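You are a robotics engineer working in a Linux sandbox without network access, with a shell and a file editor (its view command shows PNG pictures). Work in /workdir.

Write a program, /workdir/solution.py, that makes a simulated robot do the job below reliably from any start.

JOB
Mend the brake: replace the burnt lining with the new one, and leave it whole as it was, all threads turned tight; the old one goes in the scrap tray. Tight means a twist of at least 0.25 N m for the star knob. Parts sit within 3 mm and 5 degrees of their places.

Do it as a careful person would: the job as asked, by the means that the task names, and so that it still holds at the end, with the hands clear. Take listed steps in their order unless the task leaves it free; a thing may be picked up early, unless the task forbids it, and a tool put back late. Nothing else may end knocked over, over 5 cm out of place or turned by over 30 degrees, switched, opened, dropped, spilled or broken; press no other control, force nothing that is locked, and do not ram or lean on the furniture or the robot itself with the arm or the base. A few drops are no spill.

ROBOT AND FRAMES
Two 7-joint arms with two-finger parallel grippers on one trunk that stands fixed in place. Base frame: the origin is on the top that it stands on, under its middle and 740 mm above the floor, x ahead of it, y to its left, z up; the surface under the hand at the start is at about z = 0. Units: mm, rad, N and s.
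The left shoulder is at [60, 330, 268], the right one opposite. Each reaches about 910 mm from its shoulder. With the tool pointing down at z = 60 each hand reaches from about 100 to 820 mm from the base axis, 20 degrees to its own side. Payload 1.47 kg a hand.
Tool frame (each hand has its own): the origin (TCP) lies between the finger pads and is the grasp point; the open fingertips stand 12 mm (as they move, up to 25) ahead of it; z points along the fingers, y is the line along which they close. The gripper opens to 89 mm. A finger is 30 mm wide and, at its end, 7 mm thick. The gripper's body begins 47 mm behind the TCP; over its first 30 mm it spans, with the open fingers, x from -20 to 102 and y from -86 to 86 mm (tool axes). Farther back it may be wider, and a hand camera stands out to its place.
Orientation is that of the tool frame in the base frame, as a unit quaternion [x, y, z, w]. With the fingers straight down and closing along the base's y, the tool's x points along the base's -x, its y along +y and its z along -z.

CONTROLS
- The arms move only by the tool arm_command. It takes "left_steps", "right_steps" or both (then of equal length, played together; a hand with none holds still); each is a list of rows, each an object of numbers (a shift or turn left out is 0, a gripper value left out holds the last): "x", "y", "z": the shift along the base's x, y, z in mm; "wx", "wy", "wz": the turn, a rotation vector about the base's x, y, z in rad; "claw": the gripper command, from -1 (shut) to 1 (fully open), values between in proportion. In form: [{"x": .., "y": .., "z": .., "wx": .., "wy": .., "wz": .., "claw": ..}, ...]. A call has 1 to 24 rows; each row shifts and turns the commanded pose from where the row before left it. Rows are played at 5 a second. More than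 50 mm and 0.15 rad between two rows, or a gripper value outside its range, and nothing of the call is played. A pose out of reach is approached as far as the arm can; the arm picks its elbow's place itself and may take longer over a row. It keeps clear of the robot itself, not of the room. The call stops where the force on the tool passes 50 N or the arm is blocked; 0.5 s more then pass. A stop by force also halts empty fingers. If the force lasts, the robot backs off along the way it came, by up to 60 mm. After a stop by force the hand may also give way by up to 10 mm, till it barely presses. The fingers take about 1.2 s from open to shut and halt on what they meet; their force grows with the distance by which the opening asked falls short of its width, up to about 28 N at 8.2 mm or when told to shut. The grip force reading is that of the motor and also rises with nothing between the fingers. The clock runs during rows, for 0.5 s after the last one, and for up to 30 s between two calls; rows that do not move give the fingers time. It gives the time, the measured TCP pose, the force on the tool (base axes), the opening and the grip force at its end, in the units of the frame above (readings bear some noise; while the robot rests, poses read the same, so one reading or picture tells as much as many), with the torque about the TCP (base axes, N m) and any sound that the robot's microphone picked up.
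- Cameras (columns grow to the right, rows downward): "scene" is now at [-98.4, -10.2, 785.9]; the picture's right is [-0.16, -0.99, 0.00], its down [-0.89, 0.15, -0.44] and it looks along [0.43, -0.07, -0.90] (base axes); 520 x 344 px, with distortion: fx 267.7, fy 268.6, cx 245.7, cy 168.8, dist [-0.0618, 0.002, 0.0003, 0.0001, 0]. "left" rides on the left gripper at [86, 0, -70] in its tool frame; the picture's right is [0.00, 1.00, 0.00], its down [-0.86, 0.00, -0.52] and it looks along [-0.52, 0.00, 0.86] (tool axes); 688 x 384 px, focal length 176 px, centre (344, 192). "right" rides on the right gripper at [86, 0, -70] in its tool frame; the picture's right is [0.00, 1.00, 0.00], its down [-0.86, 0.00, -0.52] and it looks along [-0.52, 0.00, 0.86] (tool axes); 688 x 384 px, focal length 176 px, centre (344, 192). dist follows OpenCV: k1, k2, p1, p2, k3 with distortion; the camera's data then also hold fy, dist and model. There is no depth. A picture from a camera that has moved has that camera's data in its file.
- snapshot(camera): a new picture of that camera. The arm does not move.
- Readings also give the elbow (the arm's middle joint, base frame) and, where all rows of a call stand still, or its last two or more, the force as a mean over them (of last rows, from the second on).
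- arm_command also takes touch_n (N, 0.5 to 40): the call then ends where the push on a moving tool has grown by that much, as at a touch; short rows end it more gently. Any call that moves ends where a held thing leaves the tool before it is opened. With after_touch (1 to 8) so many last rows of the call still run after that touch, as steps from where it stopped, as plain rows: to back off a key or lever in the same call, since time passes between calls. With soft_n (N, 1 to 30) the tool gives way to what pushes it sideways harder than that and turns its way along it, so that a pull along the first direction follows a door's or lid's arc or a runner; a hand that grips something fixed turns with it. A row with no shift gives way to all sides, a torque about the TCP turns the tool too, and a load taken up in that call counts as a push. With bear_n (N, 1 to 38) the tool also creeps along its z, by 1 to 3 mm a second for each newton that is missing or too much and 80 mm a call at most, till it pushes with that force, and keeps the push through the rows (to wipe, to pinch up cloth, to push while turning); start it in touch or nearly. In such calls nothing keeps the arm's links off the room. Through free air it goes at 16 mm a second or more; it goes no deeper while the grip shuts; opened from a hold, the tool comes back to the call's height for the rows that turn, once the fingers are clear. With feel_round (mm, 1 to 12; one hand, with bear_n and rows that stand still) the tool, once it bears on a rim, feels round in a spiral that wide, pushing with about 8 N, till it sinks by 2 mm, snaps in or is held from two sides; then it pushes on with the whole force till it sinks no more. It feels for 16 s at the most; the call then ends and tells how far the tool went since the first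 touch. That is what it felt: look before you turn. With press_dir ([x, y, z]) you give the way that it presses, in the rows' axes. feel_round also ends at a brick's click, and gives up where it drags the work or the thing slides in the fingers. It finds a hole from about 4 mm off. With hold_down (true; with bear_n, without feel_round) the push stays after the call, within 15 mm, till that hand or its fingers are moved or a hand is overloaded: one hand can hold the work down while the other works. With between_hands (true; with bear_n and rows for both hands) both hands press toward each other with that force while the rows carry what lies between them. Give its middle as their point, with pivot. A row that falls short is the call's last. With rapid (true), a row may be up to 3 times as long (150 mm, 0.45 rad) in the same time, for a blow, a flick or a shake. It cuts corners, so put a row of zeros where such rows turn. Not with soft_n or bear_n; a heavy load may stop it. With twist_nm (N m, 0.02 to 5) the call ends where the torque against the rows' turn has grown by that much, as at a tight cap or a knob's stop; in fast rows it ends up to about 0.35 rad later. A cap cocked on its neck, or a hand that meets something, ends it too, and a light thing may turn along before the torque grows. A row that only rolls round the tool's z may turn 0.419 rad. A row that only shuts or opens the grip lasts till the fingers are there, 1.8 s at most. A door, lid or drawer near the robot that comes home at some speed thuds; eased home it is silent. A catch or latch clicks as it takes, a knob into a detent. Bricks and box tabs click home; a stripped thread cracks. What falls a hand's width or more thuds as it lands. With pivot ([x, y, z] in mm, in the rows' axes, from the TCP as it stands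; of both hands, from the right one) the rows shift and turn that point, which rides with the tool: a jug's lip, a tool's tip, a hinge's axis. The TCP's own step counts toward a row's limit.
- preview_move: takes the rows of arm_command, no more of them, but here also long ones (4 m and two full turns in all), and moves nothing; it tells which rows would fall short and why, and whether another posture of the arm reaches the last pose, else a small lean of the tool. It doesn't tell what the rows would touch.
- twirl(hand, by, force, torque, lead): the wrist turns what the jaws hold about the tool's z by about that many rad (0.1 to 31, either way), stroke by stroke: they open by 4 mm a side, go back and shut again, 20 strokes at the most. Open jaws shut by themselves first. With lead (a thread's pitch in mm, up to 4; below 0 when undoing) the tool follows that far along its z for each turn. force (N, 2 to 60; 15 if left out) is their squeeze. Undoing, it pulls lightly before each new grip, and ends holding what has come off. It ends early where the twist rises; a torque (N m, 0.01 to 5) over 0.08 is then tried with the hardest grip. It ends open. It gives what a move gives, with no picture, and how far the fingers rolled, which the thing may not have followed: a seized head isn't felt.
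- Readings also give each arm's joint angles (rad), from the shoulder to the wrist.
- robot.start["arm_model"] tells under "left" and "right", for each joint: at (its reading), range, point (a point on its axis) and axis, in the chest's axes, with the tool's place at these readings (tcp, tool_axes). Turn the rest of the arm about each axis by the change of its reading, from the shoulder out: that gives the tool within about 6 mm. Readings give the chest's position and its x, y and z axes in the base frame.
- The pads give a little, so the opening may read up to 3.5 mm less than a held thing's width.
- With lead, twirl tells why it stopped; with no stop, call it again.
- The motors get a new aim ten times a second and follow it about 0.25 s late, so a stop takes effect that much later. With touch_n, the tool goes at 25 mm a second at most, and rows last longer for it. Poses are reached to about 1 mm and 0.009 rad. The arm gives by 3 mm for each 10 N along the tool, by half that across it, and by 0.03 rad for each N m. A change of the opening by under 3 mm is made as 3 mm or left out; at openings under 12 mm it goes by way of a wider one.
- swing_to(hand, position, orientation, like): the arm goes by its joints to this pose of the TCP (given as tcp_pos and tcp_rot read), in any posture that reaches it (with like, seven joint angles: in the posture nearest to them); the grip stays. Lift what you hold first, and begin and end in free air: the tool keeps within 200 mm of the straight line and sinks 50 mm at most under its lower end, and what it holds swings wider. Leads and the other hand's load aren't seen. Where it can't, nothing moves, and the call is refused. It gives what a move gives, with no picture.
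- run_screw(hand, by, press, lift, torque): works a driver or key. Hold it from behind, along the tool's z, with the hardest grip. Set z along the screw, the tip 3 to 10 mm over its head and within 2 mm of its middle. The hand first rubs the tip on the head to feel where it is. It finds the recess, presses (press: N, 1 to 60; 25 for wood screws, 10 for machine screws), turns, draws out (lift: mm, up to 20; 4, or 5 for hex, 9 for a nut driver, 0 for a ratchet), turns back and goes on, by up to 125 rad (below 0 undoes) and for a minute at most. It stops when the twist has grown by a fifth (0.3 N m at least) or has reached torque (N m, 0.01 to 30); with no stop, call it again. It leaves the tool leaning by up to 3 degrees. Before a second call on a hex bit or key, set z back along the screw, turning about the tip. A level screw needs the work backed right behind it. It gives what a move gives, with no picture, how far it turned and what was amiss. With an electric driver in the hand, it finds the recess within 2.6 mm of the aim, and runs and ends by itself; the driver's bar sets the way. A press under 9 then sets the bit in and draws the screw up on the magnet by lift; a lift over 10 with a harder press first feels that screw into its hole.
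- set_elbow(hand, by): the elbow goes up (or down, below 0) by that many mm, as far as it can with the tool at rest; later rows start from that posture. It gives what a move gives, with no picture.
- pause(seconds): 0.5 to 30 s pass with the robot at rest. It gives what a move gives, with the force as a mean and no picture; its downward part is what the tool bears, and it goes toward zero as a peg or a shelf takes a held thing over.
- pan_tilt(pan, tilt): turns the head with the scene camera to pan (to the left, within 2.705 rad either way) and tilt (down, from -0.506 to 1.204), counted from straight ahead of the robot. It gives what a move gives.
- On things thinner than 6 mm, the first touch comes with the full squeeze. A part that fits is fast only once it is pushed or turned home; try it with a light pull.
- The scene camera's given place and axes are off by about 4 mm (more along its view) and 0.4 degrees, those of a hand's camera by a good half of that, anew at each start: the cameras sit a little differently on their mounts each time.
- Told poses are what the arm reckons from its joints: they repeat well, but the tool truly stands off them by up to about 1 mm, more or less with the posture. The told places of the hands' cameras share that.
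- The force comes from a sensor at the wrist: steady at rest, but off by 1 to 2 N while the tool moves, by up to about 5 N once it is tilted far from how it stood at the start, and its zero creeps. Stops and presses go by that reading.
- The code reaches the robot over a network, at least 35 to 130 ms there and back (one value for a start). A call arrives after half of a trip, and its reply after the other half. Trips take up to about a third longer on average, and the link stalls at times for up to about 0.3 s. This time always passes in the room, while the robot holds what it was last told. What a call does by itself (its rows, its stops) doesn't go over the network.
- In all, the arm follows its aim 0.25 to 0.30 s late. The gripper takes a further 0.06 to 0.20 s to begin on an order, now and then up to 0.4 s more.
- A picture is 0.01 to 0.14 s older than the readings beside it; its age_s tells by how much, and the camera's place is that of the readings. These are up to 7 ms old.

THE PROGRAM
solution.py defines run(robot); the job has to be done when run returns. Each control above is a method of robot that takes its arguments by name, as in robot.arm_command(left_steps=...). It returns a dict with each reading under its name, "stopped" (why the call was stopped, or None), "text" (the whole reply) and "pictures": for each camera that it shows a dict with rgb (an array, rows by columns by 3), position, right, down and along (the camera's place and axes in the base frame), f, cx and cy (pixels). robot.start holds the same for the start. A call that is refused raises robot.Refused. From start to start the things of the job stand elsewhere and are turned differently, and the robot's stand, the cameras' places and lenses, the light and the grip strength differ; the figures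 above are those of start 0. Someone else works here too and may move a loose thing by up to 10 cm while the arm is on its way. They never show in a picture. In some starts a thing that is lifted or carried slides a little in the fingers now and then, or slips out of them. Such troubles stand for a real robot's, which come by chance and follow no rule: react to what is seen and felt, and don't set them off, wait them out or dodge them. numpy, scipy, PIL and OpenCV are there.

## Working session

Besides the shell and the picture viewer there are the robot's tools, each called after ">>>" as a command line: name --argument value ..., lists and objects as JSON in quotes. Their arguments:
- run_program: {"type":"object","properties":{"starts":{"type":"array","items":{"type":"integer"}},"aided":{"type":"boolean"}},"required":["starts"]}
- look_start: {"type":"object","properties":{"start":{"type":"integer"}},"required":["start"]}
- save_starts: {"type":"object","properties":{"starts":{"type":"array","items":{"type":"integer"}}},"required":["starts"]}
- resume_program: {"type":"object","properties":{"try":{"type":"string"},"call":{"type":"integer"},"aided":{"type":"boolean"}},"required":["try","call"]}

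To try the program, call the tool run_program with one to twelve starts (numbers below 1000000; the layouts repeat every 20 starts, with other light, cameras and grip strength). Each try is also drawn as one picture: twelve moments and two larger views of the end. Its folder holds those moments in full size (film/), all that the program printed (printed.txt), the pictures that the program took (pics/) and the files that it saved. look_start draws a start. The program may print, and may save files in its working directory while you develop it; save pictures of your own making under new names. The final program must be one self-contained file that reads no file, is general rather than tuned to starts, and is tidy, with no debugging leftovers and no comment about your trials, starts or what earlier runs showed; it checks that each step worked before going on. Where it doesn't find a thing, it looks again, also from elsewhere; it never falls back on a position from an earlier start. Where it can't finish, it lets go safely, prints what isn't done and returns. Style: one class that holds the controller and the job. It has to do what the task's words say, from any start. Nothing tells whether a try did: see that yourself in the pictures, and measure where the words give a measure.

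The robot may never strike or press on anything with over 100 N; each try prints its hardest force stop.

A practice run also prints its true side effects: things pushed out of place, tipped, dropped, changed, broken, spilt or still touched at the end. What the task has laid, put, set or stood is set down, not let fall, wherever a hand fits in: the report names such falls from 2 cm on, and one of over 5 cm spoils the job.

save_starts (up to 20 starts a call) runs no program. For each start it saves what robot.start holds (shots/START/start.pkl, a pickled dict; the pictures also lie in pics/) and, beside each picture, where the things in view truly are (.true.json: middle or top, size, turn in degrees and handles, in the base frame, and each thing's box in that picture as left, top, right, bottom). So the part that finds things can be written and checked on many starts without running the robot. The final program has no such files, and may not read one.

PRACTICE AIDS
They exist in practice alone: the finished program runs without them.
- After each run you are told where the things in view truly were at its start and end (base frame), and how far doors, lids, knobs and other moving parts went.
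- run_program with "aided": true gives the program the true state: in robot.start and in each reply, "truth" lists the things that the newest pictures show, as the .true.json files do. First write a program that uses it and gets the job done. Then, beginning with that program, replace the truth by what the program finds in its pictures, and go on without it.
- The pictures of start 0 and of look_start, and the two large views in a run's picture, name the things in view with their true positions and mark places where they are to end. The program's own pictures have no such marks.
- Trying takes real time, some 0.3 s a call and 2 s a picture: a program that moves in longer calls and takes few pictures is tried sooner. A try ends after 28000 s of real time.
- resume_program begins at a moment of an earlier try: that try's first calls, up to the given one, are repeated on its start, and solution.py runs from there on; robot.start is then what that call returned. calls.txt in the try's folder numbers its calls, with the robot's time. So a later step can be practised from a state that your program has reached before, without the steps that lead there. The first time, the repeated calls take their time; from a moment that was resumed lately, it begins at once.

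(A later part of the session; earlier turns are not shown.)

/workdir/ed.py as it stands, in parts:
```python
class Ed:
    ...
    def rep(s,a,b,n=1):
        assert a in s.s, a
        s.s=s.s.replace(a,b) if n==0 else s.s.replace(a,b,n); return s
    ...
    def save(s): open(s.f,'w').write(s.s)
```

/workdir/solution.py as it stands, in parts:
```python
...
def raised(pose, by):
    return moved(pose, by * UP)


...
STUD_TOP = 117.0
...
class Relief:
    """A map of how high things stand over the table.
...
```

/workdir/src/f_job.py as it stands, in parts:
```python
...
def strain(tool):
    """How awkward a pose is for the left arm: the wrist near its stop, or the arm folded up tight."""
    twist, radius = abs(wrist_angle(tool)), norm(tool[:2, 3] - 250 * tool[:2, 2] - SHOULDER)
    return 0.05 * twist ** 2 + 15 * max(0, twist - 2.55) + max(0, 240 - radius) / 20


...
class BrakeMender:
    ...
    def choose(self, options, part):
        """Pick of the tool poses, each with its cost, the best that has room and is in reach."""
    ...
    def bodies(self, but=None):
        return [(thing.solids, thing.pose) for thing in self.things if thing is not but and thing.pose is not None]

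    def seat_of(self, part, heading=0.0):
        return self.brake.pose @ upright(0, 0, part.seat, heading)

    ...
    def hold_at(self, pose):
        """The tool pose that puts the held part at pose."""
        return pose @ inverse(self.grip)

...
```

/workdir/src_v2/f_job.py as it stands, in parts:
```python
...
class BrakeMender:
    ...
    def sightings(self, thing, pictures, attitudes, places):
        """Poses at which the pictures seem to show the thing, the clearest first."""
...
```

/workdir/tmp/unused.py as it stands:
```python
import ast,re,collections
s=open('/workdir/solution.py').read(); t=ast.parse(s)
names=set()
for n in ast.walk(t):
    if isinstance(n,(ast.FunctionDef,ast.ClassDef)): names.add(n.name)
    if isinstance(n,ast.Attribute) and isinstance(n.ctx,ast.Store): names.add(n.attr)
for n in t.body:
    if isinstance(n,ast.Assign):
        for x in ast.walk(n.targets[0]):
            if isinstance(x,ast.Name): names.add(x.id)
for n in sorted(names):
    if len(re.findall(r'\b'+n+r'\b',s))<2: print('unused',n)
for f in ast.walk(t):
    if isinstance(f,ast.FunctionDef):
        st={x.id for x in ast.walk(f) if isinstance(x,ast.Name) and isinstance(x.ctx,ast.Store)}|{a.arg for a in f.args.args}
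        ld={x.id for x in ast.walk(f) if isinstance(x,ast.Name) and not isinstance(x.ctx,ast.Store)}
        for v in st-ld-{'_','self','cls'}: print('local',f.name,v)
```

```bash
cd /workdir && sed -n 860,1260p solution.py
```

```text
    @property
    def tool(self):
        return self.pose_of("left")

    @property
    def gap(self):
        return self.reading["left_finger_gap"]

    @property
    def righting(self):
        """Whether the hand holds a part that has toppled."""
        return self.held is not None and tilt_of(self.held.pose) > TOPPLED

    def play(self, poses, gap=None, **options):
        """Take the tool through the poses, one to a row. Returns why it stopped early, if it did."""
        for first in range(0, len(poses), 24):
            part = poses[first:first + 24]
            rows = rows_for(self.aim, part)
            if gap is not None:
                rows[0]["claw"] = float(2 * gap / FULL_GAP - 1)
            try:
                self.reading = self.robot.arm_command(left_steps=rows, **options)
            except self.robot.Refused as refusal:
                raise Mishap(f"a move was refused: {refusal}") from None
            stopped, before = self.reading["stopped"], self.aim
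            shift, turn = difference(self.tool, part[-1])
            if stopped and "row's line" in stopped:
                way = unit(part[-1][:3, 3] - before[:3, 3])
                self.aim = moved(part[-1], way * (way @ shift), turn)
            elif stopped:
                self.aim = self.tool
            elif norm(shift) > 4 or norm(turn) > 0.06:
                self.aim, stopped = self.tool, FELL_SHORT
            else:
                self.aim = moved(part[-1], 0.2 * shift, 0.2 * turn)
            self.watch_grip(stopped)
            if stopped:
                return stopped
        return None

    def watch_grip(self, stopped):
        part = self.held
        if part:
            part.pose = self.tool @ self.grip
            if self.gap < self.width - 7 or "left the tool" in (stopped or ""):
                part.pose = None
                self.open_jaws()
                raise Mishap(f"the {part.name} slipped out of the fingers")

    def move(self, target, gap=None, step=40.0, **options):
        return self.play(line(self.aim, target, step, 0.14), gap, **options)

    def settle(self, target):
        """Correct what the arm is off from the target that it has just moved to."""
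        for _ in range(3):
            shift, turn = difference(self.tool, target)
            if norm(shift) < 1.0 and norm(turn) < 0.02:
                return
            self.aim = self.tool
            self.move(target)
        if norm(self.tool[:3, 3] - target[:3, 3]) > 3:
            raise Mishap("the hand does not get to its place")

    def rise(self, height=TRAVEL_HEIGHT):
        """Go straight up to that height; where the arm cannot, also a little toward its easiest place."""
        top = raised(self.aim, height - self.aim[2, 3])
        if height > self.aim[2, 3] + 2 and self.move(top, step=25) == FELL_SHORT:
            self.move(moved(top, 30 * unit((HOME - top)[:3, 3] * [1, 1, 0])), step=25)

    def route(self, target, step=40.0, turn_step=0.14):
        """Up to where the hand clears all things, across, and down to target, within the wrist's range.

        To right a part about where it lay, the hand only leans over and need not rise.
        """
        near = norm(target[:2, 3] - self.aim[:2, 3]) < 50 and norm(target[:3, 1] - self.aim[:3, 1]) < 0.3
        height = target[2, 3] if self.righting and near else TRAVEL_HEIGHT
        up, over = (raised(pose, max(0, height - pose[2, 3])) for pose in (self.aim, target))
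        swing = wrist_angle(over) - self.reading["left_joint angles"][6] + bearing(over) - bearing(up)
        swing += wrap(yaw_and_lean(over)[0] - yaw_and_lean(up)[0] - swing)
        return (line(self.aim, up, step, turn_step) + [up] + line(up, over, step, turn_step, swing)
                + [over] + line(over, target, step, turn_step))

    def travel(self, target, gap=None):
        stopped = self.play(self.route(target), gap)
        if stopped == FELL_SHORT:
            stopped = self.play(self.route(target), gap)
        if stopped:
            raise Mishap(f"the hand was held up on its way: {stopped}")

    def reaches(self, target):
        reply = self.robot.preview_move(left_steps=rows_for(self.aim, self.route(target, 400, 1.0)))
        return "fall short" not in reply["text"]

    def unwind(self):
        """High over the table, swing the arm into its plain posture."""
        self.rise(HOME[2, 3])
        try:
            self.reading = self.robot.swing_to(hand="left", position=HOME[:3, 3].tolist(), like=PLAIN_POSTURE,
                                               orientation=Rotation.from_matrix(HOME[:3, :3]).as_quat().tolist())
        except self.robot.Refused as refusal:
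            print(f"The arm keeps its posture: {refusal}")
        self.aim = self.tool
        self.watch_grip(self.reading["stopped"])

    def feel_down(self, by, step=4.0, force=5.0):
        """Lower the tool until it meets something. Returns whether it did."""
        return bool(self.move(raised(self.aim, -by), step=step, touch_n=force))

    def open_jaws(self):
        self.held = None
        self.play([self.aim], self.width + OPENING)

    def choose(self, options, part):
        """Pick of the tool poses, each with its cost, the best that has room and is in reach."""
        def drawback(tool):
            offs = [difference(tool, other) for other in self.bad_choices]
            failures = sum(norm(shift) < 20 and norm(turn) < 0.3 for shift, turn in offs)
            berth = relief.berth(apply(tool, points))
            return strain(tool) + 2 * failures + max(0, 40 - berth) / 15 + 10 * (berth < 2)

        if not self.righting:
            self.rise()
        relief, points = Relief(self.berths, self.bodies(part)), hand_points(self.width, self.width + OPENING)
        rooms = [relief.room(apply(tool, points)) for _, tool in options]
        rated = [(cost + drawback(tool) + 4 / room, tool) for (cost, tool), room in zip(options, rooms) if room]
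        for _, tool in sorted(rated, key=lambda option: option[0])[:80]:
            if self.reaches(tool):
                self.choice = tool
                return tool
        raise Mishap(f"there is no room for the hand at the {part.name}")

    # ------------------------------------------------------------ seeing

    def look(self):
        data = self.robot.snapshot(camera="left")["pictures"]["left"]
        return Picture(data, self.mount, [(hand_in_view(self.gap), self.tool)])

    def look_from(self, tools):
        self.rise()
        if not all(map(self.reaches, tools)):
            self.unwind()
        pictures = []
        for tool in tools:
            if self.reaches(tool):
                self.travel(tool, None if self.held else FULL_GAP)
                pictures.append(self.look())
        return pictures

    def views_of(self, place, wrist_angles=(-0.9, 0.9)):
        """Pictures of a place on the table from above, one for each angle of the wrist."""
        relief, points = Relief(self.berths, []), hand_points(FULL_GAP, FULL_GAP)
        for share in 0, 0.25, 0.5, 1:
            out = place[:2] + share * (LOOKOUTS[0][:2, 3] - place[:2]) - SHOULDER
            spot = SHOULDER + unit(out) * np.clip(norm(out), 270, 640)
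            views = [pointing_down(*spot, TRAVEL_HEIGHT, np.arctan2(out[1], out[0]) + np.pi + angle)
                     for angle in wrist_angles]
            if all(relief.berth(apply(view, points)) > 15 for view in views):
                break
        return self.look_from(sorted(views, key=lambda view: abs(wrist_angle(view) - wrist_angle(self.aim))))

    def bodies(self, but=None):
        return [(thing.solids, thing.pose) for thing in self.things if thing is not but and thing.pose is not None]

    def seat_of(self, part, heading=0.0):
        return self.brake.pose @ upright(0, 0, part.seat, heading)

    def on_stud(self, pose):
        return self.brake.pose is not None and norm(pose[:2, 3] - self.brake.pose[:2, 3]) < 14 and pose[2, 3] > 30

    def confirm(self, thing, pictures, guess, turn=np.pi, least=0.5):
        """Take on the pose near guess at which the pictures show the thing, if there is one."""
        on_stud, others = self.on_stud(guess), self.bodies(thing)
        if on_stud and abs(guess[2, 3] - thing.seat) < 2.5 and tilt_of(guess) < 0.06:
            guess = upright(*guess[:2, 3], thing.seat, yaw_of(guess))
        pose, quality = resting_pose(thing, pictures, guess, level_shifts(1.5 if on_stud else 6), turn, others)
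        seen = quality > least and all(norm(pose[:3, 3] - other[:3, 3]) > 8 for solids, other in others
                                       if solids is not self.tray.solids)
        if seen:
            thing.pose = pose
        return seen

    def check_delivery(self, part):
        """Make sure that a new picture shows the part where it was put; on the stud, at what height."""
        pictures, guess = [self.look()], part.pose
        if self.on_stud(guess):
            seats = headings(part, self.seat_of(part, yaw_of(guess) - yaw_of(self.brake.pose)), 0.2)
            heights = grid([0], [0], np.arange(0, STUD_TOP + 3 - part.seat, 0.5))
            guess = best_match(part, pictures, seats, heights, self.bodies(part))
        if not self.confirm(part, pictures, guess, 0.2):
            raise Mishap(f"the {part.name} is not where it was put")

    def still_there(self, thing):
        """Whether a new picture shows the thing where it was."""
        before = thing.pose
        if not self.confirm(thing, [self.look()], before, 0.2, 0.38):
            return False
        shift, turn = difference(thing.pose, before)
        return norm(shift) < 4 and (norm(turn) < 0.25 or not thing.forked)

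    def fit_brake(self, pictures, guess, spreads, knob_turn=None):
        """Fit the whole brake and the camera's seat on the hand to pictures. Returns both poses and how well they fit.

        The knob counts only once its heading on the brake is known.
        """
        things = [self.brake, *self.stack]
        seats = [np.eye(4)] + [upright(0, 0, part.seat, (knob_turn or 0) * (part is self.knob)) for part in self.stack]
        bodies = [(thing.solids, guess @ seat) for thing, seat in zip(things, seats)]
        pairs = [(picture, i) for picture in pictures for i in range(len(things) - (knob_turn is None))]
        start = inverse(pictures[0].told) @ pictures[0].pose

        def poses(values):
            return moved(guess, values[6:9], values[9] * UP), start @ rigid(values[:3], values[3:6])

        def layout(values):
            base, mount = poses(values)
            cameras = [picture.told @ mount for picture, _ in pairs]
            return [(camera, farther(base @ seats[i], camera[:3, 3], values[10 + i]))
                    for camera, (_, i) in zip(cameras, pairs)]

        sights = [(picture, things[i].solids, bodies[:i] + bodies[i + 1:]) for picture, i in pairs]
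        slack = [3, 3, 3, 0.006, 0.006, 0.006, 3, 3, 0.05, 0.05] + [0.002] * len(things)
        values, quality = fit_edges(sights, layout, slack, spreads)
        for picture in pictures:
            picture.pose = picture.told @ start
        return *poses(values), quality

    def calibrate(self, guess):
        """Fit the brake's pose and the camera's seat on the hand to close views from all round."""
        pictures = self.look_from([self.over_brake(guess, 148, wrist) for wrist in (-2.4, -1.2, 0, 1.2, 2.4)])
        if len(pictures) < 3:
            return False
        shift, offset = rough_calibration([(self.brake.solids, guess)] + [(part.solids, raised(guess, part.seat))
                                                                        for part in self.stack], pictures)
        for picture in pictures:
            picture.pose = picture.told @ rigid(offset)
        guess, mount, _ = self.fit_brake(pictures, moved(guess, shift), (4, 3, 2, 1.5, 1))
        for picture in pictures:
            picture.pose = picture.told @ mount
        knob = best_match(self.knob, pictures, headings(self.knob, raised(guess, self.knob.seat), step=0.03),
                          grid([0], [0], span(3, 0.5)), [])
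        base, mount, quality = self.fit_brake(pictures, guess, (1.5, 1, 0.8, 0.8), yaw_of(knob) - yaw_of(guess))
        if quality > 0.5:
            self.mount, self.brake.pose = mount, base
            for part in self.stack:
                part.pose = self.seat_of(part, (yaw_of(knob) - yaw_of(guess)) * (part is self.knob))
            self.tell_burnt(pictures)
        return quality > 0.5

    def find_brake(self):
        """Look over the table until the brake is found. Returns the pictures."""
        pictures, half_turn = [], upright(PLATE_MIDDLE * 2, 0, 0, np.pi)
        for lookouts in LOOKOUTS[:3], LOOKOUTS[3:]:
            pictures += self.look_from(lookouts)
            guesses = likely_poses(self.brake, pictures, self.brake.stances, TABLE, Relief(self.berths, []), 3)
            fits = [self.fit_brake(pictures, guess @ twin, (4, 3, 2, 1.5, 1, 0.8))
                    for guess in guesses for twin in (np.eye(4), half_turn)]
            for pose, _, quality in sorted(fits, key=lambda fit: -fit[2]):
                if quality > 0.45 and self.calibrate(pose):
                    return pictures
        raise Hopeless("the brake is nowhere to be seen")

    def tell_burnt(self, pictures):
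        """Of the linings on the brake, the burnt one is the one whose side looks less red."""
        def redness(part):
            rim = circle(part.width / 2)
            side = apply(part.pose, np.c_[rim, np.full(len(rim), part.height / 2)])
            return np.median(np.concatenate([
                picture.sample(picture.tints, picture.project(side[picture.sees(side, self.bodies())]))[:, 0]
                for picture in pictures]))

        self.burnt = min((part for part in self.stack if part.forked), key=redness)
        self.burnt.name, self.burnt.colour, self.new.seat = "burnt lining", BLACK, self.burnt.seat

    def spot(self, thing, pictures, places, count):
        """The sightings of a thing at those of the places where it can lie."""
        places = places[self.berths[tuple(Relief.cells(places).T)] > 0]
        places = places[np.linalg.norm(places[:, :2] - SHOULDER, axis=1) > 95]
        if not pictures or not len(places):
            return []
        others = self.bodies(thing)
        found = sightings(thing, pictures, places, Relief(self.berths, others), others, count)
        return found

    def inspect(self, thing, place, least):
        """Look closely at a place; take on the thing's pose if it shows at least so well. Returns how well it does."""
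        pictures, others = self.views_of(place), self.bodies(thing)
        found = self.spot(thing, pictures, place + level_shifts(30 if thing.is_part else 9, 3), 1)
        if found and thing.is_part and (found[0][1] < 0.8 or tilt_of(found[0][0]) > 0.1):
            middle = apply(found[0][0], thing.height / 2 * UP)
            found.append(toppled_pose(thing, pictures, middle, Relief(self.berths, others), others))
        pose, quality = max(found, key=lambda sighting: sighting[1], default=(None, 0))
        if quality > least:
            self.confirm(thing, pictures, pose)
        return quality

    def find_on_stud(self, part):
        """Look at the brake from three sides. Returns whether the part was found on its stud."""
        pictures = self.views_of(self.brake.pose[:3, 3], (-1.6, 0, 1.6))
        if not pictures:
            return False
        return self.confirm(part, pictures, caught_pose(part, pictures, self.seat_of(part), self.bodies(part)))

    def search(self, thing, pictures):
        """Find a thing in the given pictures, or else in new ones from the lookouts.

        Print and shadows can look like a toppled part, so a faint likeness counts only where there is no better one.
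        """
        thing.pose, inspected = None, []
        for lookouts, least in ([], 0.45), (LOOKOUTS[:3], 0.3), (LOOKOUTS[3:], 0.3):
            pictures = self.look_from(lookouts) or pictures
            for pose, quality in self.spot(thing, pictures, TABLE, 4)[:8]:
                place = pose[:3, 3] * [1, 1, 0]
                if quality > least and all(norm(place - other) > 20 for other, _ in inspected):
                    inspected.append((place, self.inspect(thing, place, PLAIN if thing.is_part else FAINT)))
                    if thing.pose is not None:
                        return
        if inspected:
            self.inspect(thing, max(inspected, key=lambda each: each[1])[0], FAINT)
        if thing.pose is None:
            raise Hopeless(f"the {thing.name} is nowhere to be seen")

    def take_stock(self, part):
        """Look again at the part in work and at all that lies near the hand, and find what is not where it was."""
        here = self.tool[:3, 3]
        pictures = self.views_of(here)

        def gone(thing):
            if thing is not part and (self.on_stud(thing.pose) or norm(thing.pose[:2, 3] - here[:2]) > 150):
                return False
            face, others = apply(thing.pose, thing.face), self.bodies(thing)
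            clear = [picture for picture in pictures if thing is part or picture.sees(face, others).mean() > 0.8]
            return bool(clear) and not self.confirm(thing, clear, thing.pose, least=0.45)

        missing = [thing for thing in self.things[1:] if thing is not self.held
                   and (thing.pose is None or (thing is part and tilt_of(thing.pose) > 0.1) or gone(thing))]
        for thing in missing:
            thing.pose = None
        for thing in missing:
            by_brake = thing is part and norm(here[:2] - self.brake.pose[:2, 3]) < 120
            if not (by_brake and self.find_on_stud(thing)):
                self.search(thing, pictures)

    def survey(self):
        """Find the things of the job, and mark as clutter all else that is not bare table."""
        pictures = self.find_brake()
        for picture in pictures:
            picture.pose = picture.told @ self.mount
        self.search(self.tray, pictures)
        self.search(self.new, pictures)
        places = Relief.places()
        bare = np.any([picture.coloured(WOOD, places) for picture in pictures], axis=0)
        for thing in self.things:
            bare |= np.linalg.norm(places - thing.pose[:3, 3], axis=1) < thing.width / 2 + 25
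        bare |= np.linalg.norm(places[:, :2] - SHOULDER, axis=1) < 150
        clutter = cv2.morphologyEx((~bare).reshape(Relief.SHAPE).astype(np.uint8), cv2.MORPH_OPEN, np.ones((9, 9)))
        clutter = cv2.morphologyEx(clutter, cv2.MORPH_CLOSE, cv2.getStructuringElement(cv2.MORPH_ELLIPSE, (61, 61)))
        outside, inside = (ndimage.distance_transform_edt(mask, Relief.CELL) for mask in (1 - clutter, clutter))
        self.berths = outside - inside

    def gauge(self, part, picture):
        """Measure how the held part sits in the fingers: about as it was taken, unless it clearly turned or slid."""
        axes, others = self.tool[:3, :3], self.bodies(part)
        shifts = grid(span(3, 0.5), span(1, 0.5), [0]) @ axes.T * [1, 1, 0]
        turned = best_match(part, [picture], headings(part, part.pose, 0.18, 0.03), shifts, others)
        tipped = [moved(pose, turn=tilt * axes[:, 1]) for pose in (part.pose, turned) for tilt in span(0.48, 0.08)]
        slid = best_match(part, [picture], tipped, grid(span(7, 1), [0], span(9, 1)) @ axes.T, others)
        firm, loose = (1, 1, 0.02, 0.001, 0.001, 0.3), (1, 0.5, 3, 0.005, 0.1, 0.1)
        fits = [(doubt, *fitted(part, [picture], guess, slack, others, axes))
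                for doubt, guess, slack in ((0, part.pose, firm), (0.02, turned, firm), (0.12, slid, loose))]
        _, pose, quality = max(fits, key=lambda fit: fit[2] - fit[0])
        if quality > 0.4:
            part.pose, self.grip = pose, inverse(self.tool) @ pose

    # ------------------------------------------------------------ taking and setting down

    def pinch(self, spot, pitch):
        """The tool pose at that pitch whose fingers shut along the spot's y, reaching down to just above the spot."""
        beyond = min(15 * np.cos(pitch), 3.3 / max(np.tan(abs(pitch)), 0.01))
        side = np.sign(pitch) or 1
        return spot @ pointing_down(beyond * side, 0, 1.8, 0, pitch) @ rigid((15 * side, 0, -fingertip(self.width)))

    def grips(self, part, offset, twists, goal=None):
        """Tool poses, each with its cost, that take the part at that offset toward its fork, in any of the twists."""
        options = []
        for pitch in (0, 0.35, -0.35, 0.52, -0.52, 0.65, 0.8):
            for twist in twists:
                grip = self.pinch(upright(offset, 0, part.band[0], twist), pitch)
                cost = (pitch != 0) * (2 + 3 * abs(pitch))
                if part.period > 1:
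                    cost += 0.4 * abs(np.sin(2 * twist))
                if part.forked and goal is not None:
                    cost += 0.4 * (np.cos(twist) > 0) + (pitch == 0) * min(strain(goal @ grip), 2)
                options.append((cost, part.pose @ grip))
        return options

    def righting_grips(self, part):
        """Tool poses, each with its cost, that take a toppled part so that leaning the hand rights it."""
        relief, points = Relief(self.berths, self.bodies(part)), hand_points(self.width, self.width + OPENING)
        x, y, z = apply(part.pose, np.mean(part.band) * UP)
        tilt, way = tilt_of(part.pose), np.arctan2(part.pose[1, 2], part.pose[0, 2])
```

```bash
cd /workdir && sed -n 1260,1628p solution.py
```

```text
        tilt, way = tilt_of(part.pose), np.arctan2(part.pose[1, 2], part.pose[0, 2])
        for yaw, sense in [(yaw, 1) for yaw in span(np.pi, 0.2)] if tilt > 2.9 else [(way + np.pi, 1), (way, -1)]:
            spot, lean = upright(x, y, max(z - 12, 0), yaw), LEANS[0][sense > 0]
            leaned = apply(self.pinch(upright(x, y, 5, yaw), lean), points)
            cramped = relief.room(leaned) < 10 or relief.berth(leaned) < 25
            for pitch in 0, -0.3, -0.52, 0.35, 0.52, 0.8:
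                yield 4 * max(0, tilt + sense * (pitch - lean) - 0.4) + abs(pitch) + cramped, self.pinch(spot, pitch)

    def best_grip(self, part, goal):
        """The tool pose that takes the part across its rim or, with no room for that, across its fork."""
        if tilt_of(part.pose) > TOPPLED:
            return self.choose(list(self.righting_grips(part)), part)
        twists = [twist for twist in np.radians(np.arange(0, 360, 7.5)) if not part.forked or abs(np.sin(twist)) < 0.52]
        try:
            return self.choose(self.grips(part, 0, twists, goal), part)
        except Mishap:
            if not part.forked or self.on_stud(part.pose):
                raise
        self.width = FORK_WIDTH
        return self.choose(self.grips(part, FORK_MIDDLE, (0, np.pi)), part)

    def reach_for(self, part, tool):
        """Bring the open fingers round the part, looking once more on the way."""
        expected = part.pose
        self.travel(raised(tool, 50), self.width + OPENING)
        if not self.still_there(part):
            raise Mishap(f"the {part.name} is not where it was")
        shift, turn = difference(part.pose, expected)
        turn = turn * UP * (part.forked and not self.on_stud(expected))
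        tool = moved(expected, shift * [1, 1, 0], turn) @ inverse(expected) @ tool
        self.move(raised(tool, 50))
        if self.feel_down(50) and self.tool[2, 3] > tool[2, 3] + 2:
            self.move(raised(tool, 50))
            raise Mishap(f"the fingers met something on the way to the {part.name}")

    def shut_on(self, part):
        self.play([self.aim], 0.0)
        if not -4 < self.gap - self.width < 2:
            self.let_go()
            raise Mishap(f"the fingers missed the {part.name}")
        self.held, self.grip = part, inverse(self.tool) @ part.pose

    def let_go(self):
        self.open_jaws()
        self.move(raised(self.aim, 50))

    def lift(self, part):
        """Draw the held part off the stud, or just off the table."""
        before = self.aim
        height = STUD_TOP + 8 - apply(part.pose, part.rim)[:, 2].min() if self.on_stud(part.pose) else 15
        if self.move(raised(before, height), step=5, touch_n=15) not in (None, FELL_SHORT):
            self.feel_down(self.aim[2, 3] - before[2, 3])
            self.let_go()
            part.pose = None
            raise Mishap(f"the {part.name} sticks")

    def take(self, part, goal=None):
        """Pick a part up, if possible in a way that suits its goal."""
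        self.width = part.width
        if abs(self.reading["left_joint angles"][2]) > (0.5 if tilt_of(part.pose) > TOPPLED else 1.3):
            self.unwind()
        if part is self.knob and self.on_stud(part.pose):
            self.unscrew()
        else:
            self.reach_for(part, self.best_grip(part, goal))
            self.shut_on(part)
        self.lift(part)

    def hold_at(self, pose):
        """The tool pose that puts the held part at pose."""
        return pose @ inverse(self.grip)

    def set_down(self, part, pose):
        """Lower the held part from just above until it stands at pose, and let go."""
        self.move(self.hold_at(raised(pose, 25)))
        self.feel_down(20) or self.feel_down(12, step=1.5, force=3)
        if part.pose[2, 3] > pose[2, 3] + 7:
            raise Mishap(f"something lies where the {part.name} was to go")
        self.let_go()
        part.pose = moved(pose, (part.pose[:3, 3] - pose[:3, 3]) * [1, 1, 0])

    def free_places(self, part):
        """Some free places on the table with room all round, each with a cost.

        That is lowest near the brake or, for a toppled part, near where it lay.
        """
        near = (part.pose if self.righting else self.brake.pose)[:3, 3] * [1, 1, 0]
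        free = (Relief(self.berths, self.bodies(part)).heights == 0).astype(np.uint8)
        places, room = Relief.places(), Relief.CELL * cv2.distanceTransform(free, cv2.DIST_L2, 5).ravel()
        reach = np.linalg.norm(places[:, :2] - SHOULDER, axis=1)
        cost = np.linalg.norm(places - near, axis=1) + 8 * np.maximum(0, 74 - room)
        cost += 8 * np.maximum(0, np.abs(reach - 410) - 140) + 4 * np.maximum(0, 200 - places[:, 0])
        cost += 2 * np.maximum(0, 125 - self.berths.ravel())
        for _ in range(5):
            place = places[cost.argmin()]
            yield cost.min() / 40, place
            cost[np.linalg.norm(places - place, axis=1) < 50] = np.inf

    def table_options(self):
        """Tool poses, each with its cost, that set the held part on the table as upright as the hand can lean."""
        part, pitch = self.held, wrap(np.arctan2(self.grip[0, 2], -self.grip[2, 2]) - 0.7) + 0.7
        hand, options = hand_points(self.width, self.width + OPENING), []
        for tilt in {pitch - np.clip(pitch, *leans) for leans in LEANS}:
            attitude = rigid(turn=-tilt * self.grip[1, :3])
            lowest = min(apply(attitude, part.rim)[:, 2].min(), apply(self.hold_at(attitude), hand)[:, 2].min() - 1.2)
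            hold = self.hold_at(raised(attitude, -lowest))
            yaw = yaw_and_lean(self.aim)[0] - yaw_and_lean(hold)[0]
            options += [(cost + 0.2 * abs(turn) + 8 * abs(tilt), upright(*place, yaw + turn) @ hold)
                        for cost, place in self.free_places(part) for turn in span(np.pi, np.pi / 8)]
        return options

    def tray_options(self):
        """Tool poses, each with its cost, that set the held lining in the middle of the tray."""
        centred = upright(-11.5, 0, 4)
        return [(0, self.hold_at(self.tray.pose @ upright(0, 0, 0, turn) @ centred)) for turn in span(np.pi, np.pi / 8)]

    def hover(self, part, options, height):
        """Carry the held part to that height over the best of the options. Returns the pose that it is to have there.

        If it then sits askew in the fingers, so that the hand would have to lean otherwise, the choice is made anew.
        """
        for _ in range(2):
            tool = self.choose(options(), part)
            pose = tool @ self.grip
            self.travel(raised(tool, height))
            self.gauge(part, self.look())
            if norm(difference(self.hold_at(pose), tool)[1][:2]) < 0.15:
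                break
        return pose

    def park(self, part):
        self.set_down(part, self.hover(part, self.table_options, 45))

    def scrap(self, part):
        for _ in range(3):
            pose = self.hover(part, self.tray_options, 65)
            if self.still_there(self.tray):
                return self.set_down(part, pose)
            self.search(self.tray, self.views_of(self.tray.pose[:3, 3]))
        raise Mishap("the scrap tray does not stay in one place")

    # ------------------------------------------------------------ building up

    def align(self, part, goal, tries=3):
        """Bring the held part to goal, given in the brake's frame, by the sight of both."""
        picture = self.look()
        self.gauge(part, picture)
        base, _ = fitted(self.brake, [picture], self.brake.pose, (0.3, 0.3, 0.05, 1e-4, 1e-4, 0.001),
                               self.bodies(self.brake))
        target = base @ goal
        if part.period < 1:
            target = target @ upright(0, 0, 0, yaw_of(part.pose) - yaw_of(target))
        for _ in range(tries):
            shift, turn = difference(target, part.pose)
            if norm(shift[:2]) < 0.4 and abs(shift[2]) < 1.5 and norm(turn[:2]) < 0.015 and abs(turn[2]) < 0.01:
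                break
            self.move(target @ inverse(part.pose) @ self.aim)

    def over_stud(self, part, turns):
        """Carry the held part to just above the stud, turned so that the hand has room down at the seat.

        Returns the part's heading on the brake.
        """
        tools = [self.hold_at(self.seat_of(part, turn)) for turn in turns]
        tool = self.choose([(0, raised(tool, max(3, STUD_TOP - 40 - tool[2, 3]))) for tool in tools], part)
        goal = upright(0, 0, STUD_TOP + 6, yaw_of(inverse(self.brake.pose) @ tool @ self.grip))
        self.travel(self.hold_at(raised(self.brake.pose @ goal, 8)))
        self.align(part, goal)
        return yaw_of(goal)

    def thread_on(self, part):
        """Slide the held part down the stud to its seat, and let go."""
        heading = self.over_stud(part, np.arange(0, 6.28, part.period or 0.5))
        entry = SHAFT_TOP + 4 if part.seat < SHAFT_TOP else STUD_TOP + 4
        self.feel_down(part.pose[2, 3] - entry)
        for attempt, (x, y, turn) in enumerate(PROBES):
            if attempt or part.seat < SHAFT_TOP:
                self.align(part, upright(x - 0.4 * part.forked, y, entry, heading + turn * (0.5 if part.forked else 1)))
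            left = min(part.pose[2, 3] - part.seat + 2, self.tool[2, 3] - (STUD_TOP - 44))
            self.feel_down(left, step=2, force=6)
            if part.pose[2, 3] < part.seat + 2.5 or self.tool[2, 3] < STUD_TOP - 42:
                return self.let_go()
            self.move(raised(self.aim, entry - part.pose[2, 3]), step=4)
        self.lift(part)
        raise Mishap(f"the {part.name} does not go down to its seat")

    # ------------------------------------------------------------ the knob

    @staticmethod
    def over_brake(brake, height, wrist):
        """The tool pose in line with the stud of a brake at that pose, with the wrist at that angle."""
        return pointing_down(*brake[:2, 3], height, bearing(brake) + np.pi + wrist)

    def knob_grip(self, wrist):
        """The tool pose that takes the knob on the stud with the wrist at that angle."""
        height = self.knob.pose[2, 3] + self.knob.band[0] + fingertip(self.knob.width)
        return self.over_brake(self.brake.pose, height, wrist)

    def turn_knob(self, angle, step, **options):
        """Turn the held knob about its axis, following its thread. Returns why it stopped early, if it did."""
        axis = upright(*(self.aim @ self.grip)[:2, 3])
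        square = norm(axis[:2, 3] - self.aim[:2, 3]) < 2.5 and tilt_of(self.aim) > np.pi - 0.1
        count = int(np.ceil(abs(angle) / (step if square else min(step, 0.14))))
        return self.play([axis @ upright(0, 0, turn * LEAD, turn) @ inverse(axis) @ self.aim
                          for turn in angle * np.arange(1, count + 1) / count], **options)

    def regrip_knob(self, wrist, height):
        """Let go of the knob, now at that height, roll the wrist back to that angle and take the knob again."""
        knob = self.knob
        knob.pose = upright(*self.brake.pose[:2, 3], np.clip(height, knob.seat, STUD_TOP), yaw_of(knob.pose))
        self.open_jaws()
        if tilt_of(self.aim) < np.pi - 0.05:
            self.move(raised(self.aim, 50))
            raise Mishap("the star knob sat askew in the fingers")
        self.play(line(self.aim, moved(self.aim, turn=(wrist - wrist_angle(self.aim)) * UP), 40, 0.38,
                       wrist - wrist_angle(self.aim)))
        self.settle(self.knob_grip(wrist))
        self.shut_on(knob)

    def pulls_off(self):
        """Whether the held knob follows a light pull; if not, the hand is back where it was."""
        before = self.aim
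        if not self.move(raised(before, 6), step=1, touch_n=5):
            return True
        self.move(before)
        return False

    def unscrew(self):
        self.tight = False
        self.reach_for(self.knob, self.choose([(0, self.knob_grip(-STROKE / 2))], self.knob))
        self.shut_on(self.knob)
        for height in self.knob.pose[2, 3] + LEAD * STROKE * np.arange(1, 15):
            self.turn_knob(STROKE, 0.38)
            if self.pulls_off():
                return
            self.regrip_knob(-STROKE / 2, height)
        raise Hopeless("the star knob does not come off")

    def tighten(self):
        """Turn the held knob on in small steps until it is tight. Returns whether it got so.

        The grip shudders under a twist, so the second highest reading counts.
        """
        twists = [0.0, 0.0]
        while len(twists) < 34 and sorted(twists)[-2] < FIRM_TWIST:
            self.turn_knob(-0.04, 0.04)
            twists.append(self.reading["left_wrist_torque"][2])
        return sorted(twists)[-2] > LEAST_TWIST

    def screw_on(self, knob):
        self.over_stud(knob, [yaw_of(self.knob_grip(STROKE / 2) @ self.grip) - yaw_of(self.brake.pose)])
        self.feel_down(14, step=1, force=4)
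        height = STUD_TOP - 2
        for _ in range(14):
            wrist = wrist_angle(self.aim)
            stiff = self.turn_knob(-STROKE / 2 - wrist, 0.25, twist_nm=0.1)
            height -= LEAD * (wrist - wrist_angle(self.aim))
            self.regrip_knob(STROKE / 2, height)
            if stiff and self.tighten():
                self.tight = True
                return self.let_go()
        self.let_go()
        raise Mishap("the star knob does not get tight")

    # ------------------------------------------------------------ the job

    def is_parked(self, part):
        return part.pose[2, 3] < 3 and tilt_of(part.pose) < 0.1

    def is_scrapped(self, part):
        points = apply(inverse(self.tray.pose) @ part.pose, [[0, 0, 0], [45, 0, 0]])
        return np.abs(points[:, :2]).max() < 62 and points[:, 2].max() < 8

    def is_seated(self, part):
        shift, turn = difference(part.pose, self.seat_of(part))
        return norm(shift) < 3 and (not part.forked or norm(turn) < 0.2)

    def is_tight(self, part):
        return self.tight and self.is_seated(part)

    def recover(self, part):
        """After a mishap, free the hand and see where everything is."""
        for _ in range(4):
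            try:
                self.take_stock(part)
                if not self.held:
                    return
                self.park(part)
            except Mishap as mishap:
                print(f"Trying again: {mishap}.")
                self.unwind()
        raise Hopeless(f"the {part.name} is out of hand")

    def bring(self, part, deliver, arrived):
        """Take a part and deliver it, starting afresh after a mishap, until it is seen to have arrived."""
        goal = self.seat_of(part) if deliver in (self.thread_on, self.screw_on) else None
        for _ in range(20):
            try:
                self.take(part, goal)
                if goal is not None and (tilt_of(self.grip) < 2.9 or self.width != part.width):
                    self.park(part)
                else:
                    deliver(part)
                self.check_delivery(part)
            except Mishap as mishap:
                print(f"Trying again: {mishap}.")
                self.bad_choices.append(self.choice)
                self.recover(part)
            if arrived(part):
                return
        raise Hopeless(f"the {part.name} could not be put in its place")

    def clear_right_hand(self):
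        start = self.pose_of("right")
        rows = rows_for(start, line(start, pointing_down(260, -540, 380), 40, 0.14))
        self.reading = self.robot.arm_command(right_steps=rows)

    def steps(self):
        """The job as a list of (what to do, part, how to deliver it, how to tell that it has arrived)."""
        above = [part for part in self.stack if part.seat > self.burnt.seat]
        threaded = [self.new, *above[:-1]]
        return [*((f"take off the {part.name}", part, self.park, self.is_parked) for part in reversed(above)),
                ("put the burnt lining in the scrap tray", self.burnt, self.scrap, self.is_scrapped),
                *((f"put on the {part.name}", part, self.thread_on, self.is_seated) for part in threaded),
                ("screw the star knob on tight", self.knob, self.screw_on, self.is_tight)]

    def get_ready(self):
        self.clear_right_hand()
        for _ in range(3):
            try:
                self.unwind()
                return self.survey()
            except Mishap as mishap:
                print(f"Trying again: {mishap}.")
        raise Hopeless("the table could not be looked over")

    def withdraw(self):
        """Set down what the hand may still hold, and take the hand clear."""
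        if self.held and self.on_stud(self.held.pose):
            self.let_go()
        if self.held:
            try:
                self.park(self.held)
            except Mishap:
                if self.held:
                    self.feel_down(self.held.pose[2, 3] + 5)
                    self.let_go()
        self.rise(HOME[2, 3])

    def mend(self):
        undone = ["replace the burnt lining"]
        try:
            self.get_ready()
            steps = self.steps()
            undone = [step[0] for step in steps]
            for _, *step in steps:
                self.bring(*step)
                del undone[0]
            print("The brake is mended.")
        except (Hopeless, Mishap, self.robot.Refused) as trouble:
            print(f"Giving up: {trouble}. Not done: {'; '.join(undone)}.")
        try:
            self.withdraw()
        except Mishap as mishap:
            print(f"The hand could not be taken clear: {mishap}.")


def run(robot):
    BrakeMender(robot).mend()
```

View /workdir/runs/080_start227/film.png

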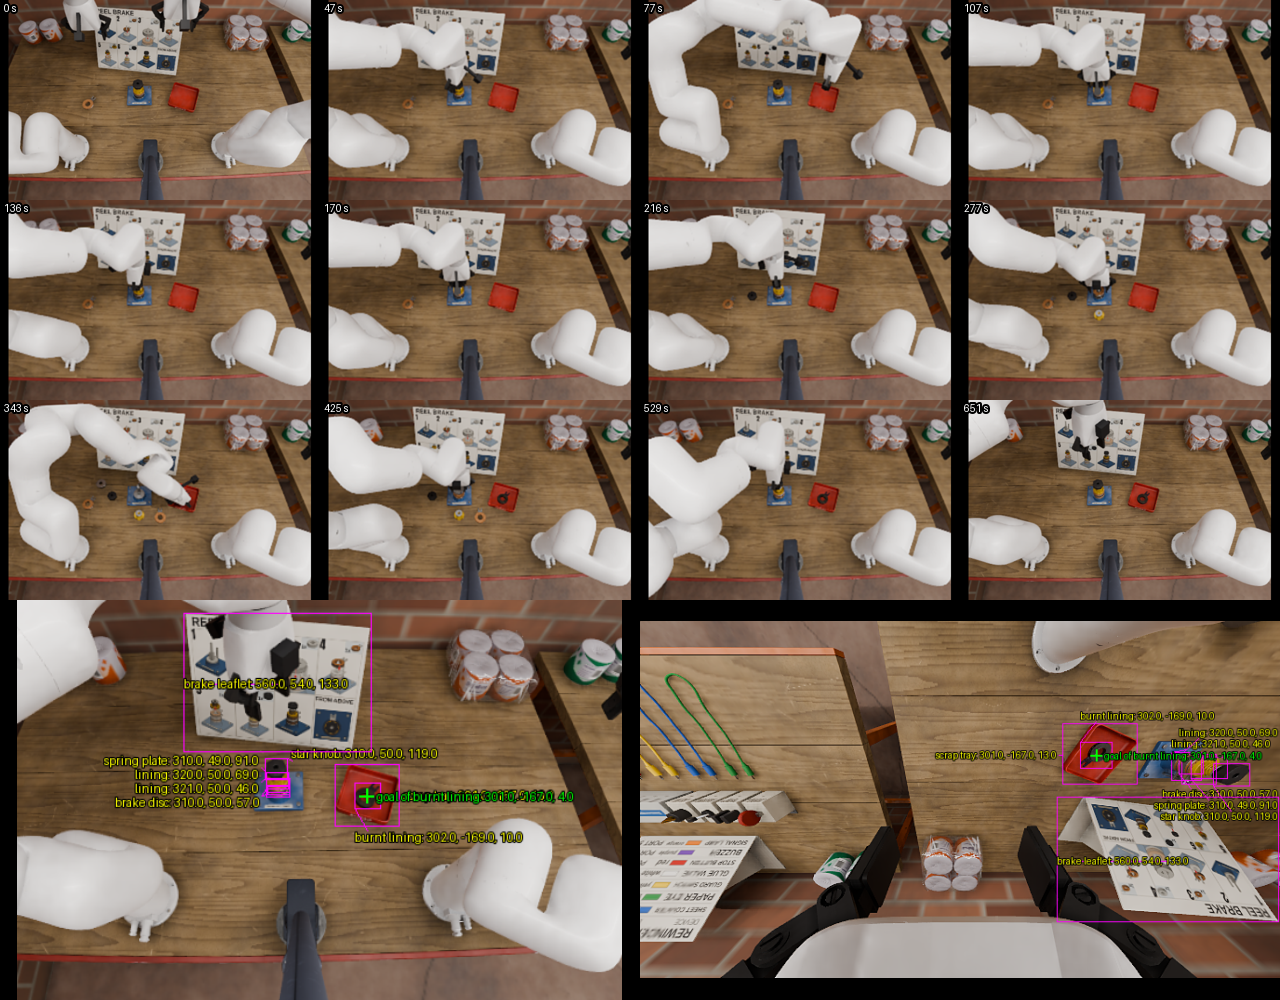

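```bash
cd /workdir && ls runs/080_start227 && tail -25 runs/080_start227/calls.txt | cut -c1-200 && grep -n "def grips" -A14 src/*.py | head -30 && cat final.py
```

```text
calls.txt
film
film.png
pics
printed.txt
solution.py
377 618.8 s arm_command
378 621.8 s arm_command
379 623.9 s arm_command
380 627.3 s arm_command
381 628.5 s arm_command
382 630.9 s arm_command
383 632.9 s arm_command
384 633.7 s arm_command
385 634.5 s arm_command
386 635.3 s arm_command
387 636.1 s arm_command
388 637.0 s arm_command
389 637.8 s arm_command
390 638.7 s arm_command
391 639.5 s arm_command
392 640.4 s arm_command
393 641.2 s arm_command
394 642.8 s arm_command
395 643.6 s arm_command
396 644.4 s arm_command
397 645.2 s arm_command
398 647.2 s arm_command
399 648.2 s arm_command
400 648.3 s snapshot
401 650.5 s arm_command
src/f_job.py:470:    def grips(self, part, offset, twists, goal=None):
src/f_job.py-471-        """Tool poses, each with its cost, that take the part at that offset toward its fork, in any of the twists."""
src/f_job.py-472-        options = []
src/f_job.py-473-        for pitch in (0, 0.35, -0.35, 0.52, -0.52, 0.65, 0.8):
src/f_job.py-474-            for twist in twists:
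src/f_job.py-475-                grip = self.pinch(upright(offset, 0, part.band[0], twist), pitch)
src/f_job.py-476-                cost = (pitch != 0) * (2 + 3 * abs(pitch))
src/f_job.py-477-                if part.period > 1:
src/f_job.py-478-                    cost += 0.4 * abs(np.sin(2 * twist))
src/f_job.py-479-                if part.forked and goal is not None:
src/f_job.py-480-                    cost += 0.4 * (np.cos(twist) > 0) + (pitch == 0) * min(strain(goal @ grip), 2)
src/f_job.py-481-                options.append((cost, part.pose @ grip))
src/f_job.py-482-        return options
src/f_job.py-483-
src/f_job.py-484-    def righting_grips(self, part):
import re, glob, ast
s = ''.join(open(f).read() for f in sorted(glob.glob('/workdir/src/[a-z]_*.py')))
s = s.replace('''        for pose, quality in found[:5]:
            self.note("sighting", thing, pictures, pose, quality)
''', '')
s = s.replace('''    def note(self, *things):
        pass

''', '')
s = re.sub(r'^ *self\.note\(.*\n', '', s, flags=re.M)
s = s.replace('    fitted.size = values[6]\n', '')
s = s.replace('base, quality = fitted(self.brake', 'base, _ = fitted(self.brake')
s = s.replace('doubt, pose, quality = max(fits', '_, pose, quality = max(fits')
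assert 'note' not in s
ast.parse(s)
open('/workdir/solution.py', 'w').write(s)
print(len(s.splitlines()), 'lines')
for i, l in enumerate(s.splitlines(), 1):
    if len(l) > 120: print(i, len(l), l.strip()[:60])
```

```bash
cd /workdir && rm -rf src_v7 && cp -r src src_v7 && python3 - <<'EOF'
from ed import Ed
e = Ed('src/f_job.py')
e.rep('''                if part.period > 1:
                    cost += 0.4 * abs(np.sin(2 * twist))
                if part.forked and goal is not None:
                    cost += 0.4 * (np.cos(twist) > 0) + (pitch == 0) * min(strain(goal @ grip), 2)
''', '''                if part.period > 1:
                    cost += 0.8 * abs(np.sin(twist))
                if goal is not None and part is not self.knob:
                    cost += 0.4 * (part.forked and np.cos(twist) > 0) + (pitch == 0) * min(strain(goal @ grip), 2)
''')
e.rep('''        """Carry the held part to just above the stud, turned so that the hand has room down at the seat.

        Returns the part's heading on the brake.
        """
        tools = [self.hold_at(self.seat_of(part, turn)) for turn in turns]
        tool = self.choose([(0, raised(tool, max(3, STUD_TOP - 40 - tool[2, 3]))) for tool in tools], part)
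''', '''        """Carry the held part to just above the stud, in the first of the turns if the hand has room at the seat.

        Returns the part's heading on the brake.
        """
        tools = [self.hold_at(self.seat_of(part, turn)) for turn in turns]
        tool = self.choose([(1.2 * (i > 0), raised(tool, max(3, STUD_TOP - 40 - tool[2, 3])))
                            for i, tool in enumerate(tools)], part)
''')
e.save()
EOF
python3 - <<'EOF'
p='/workdir/final.py'
s=open(p).read()
s=s.replace("assert 'note' not in s", """s = s.replace('''        found = sightings(thing, pictures, places, Relief(self.berths, others), others, count)
        return found
''', '''        return sightings(thing, pictures, places, Relief(self.berths, others), others, count)
''')
s = s.replace('''0.001),
                               self.bodies(self.brake))''', '''0.001),
                         self.bodies(self.brake))''')
assert 'note' not in s""")
open(p,'w').write(s)
EOF
python3 final.py && python3 tmp/unused.py; diff final_079.py solution.py; cp solution.py final_081.py
```

```text
1628 lines
1141,1142c1141
<         found = sightings(thing, pictures, places, Relief(self.berths, others), others, count)
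<         return found
---
>         return sightings(thing, pictures, places, Relief(self.berths, others), others, count)
1250,1252c1249,1251
<                     cost += 0.4 * abs(np.sin(2 * twist))
<                 if part.forked and goal is not None:
<                     cost += 0.4 * (np.cos(twist) > 0) + (pitch == 0) * min(strain(goal @ grip), 2)
---
>                     cost += 0.8 * abs(np.sin(twist))
>                 if goal is not None and part is not self.knob:
>                     cost += 0.4 * (part.forked and np.cos(twist) > 0) + (pitch == 0) * min(strain(goal @ grip), 2)
1408c1407
<                                self.bodies(self.brake))
---
>                          self.bodies(self.brake))
1419c1418
<         """Carry the held part to just above the stud, turned so that the hand has room down at the seat.
---
>         """Carry the held part to just above the stud, in the first of the turns if the hand has room at the seat.
1424c1423,1424
<         tool = self.choose([(0, raised(tool, max(3, STUD_TOP - 40 - tool[2, 3]))) for tool in tools], part)
---
>         tool = self.choose([(1.2 * (i > 0), raised(tool, max(3, STUD_TOP - 40 - tool[2, 3])))
>                             for i, tool in enumerate(tools)], part)
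```

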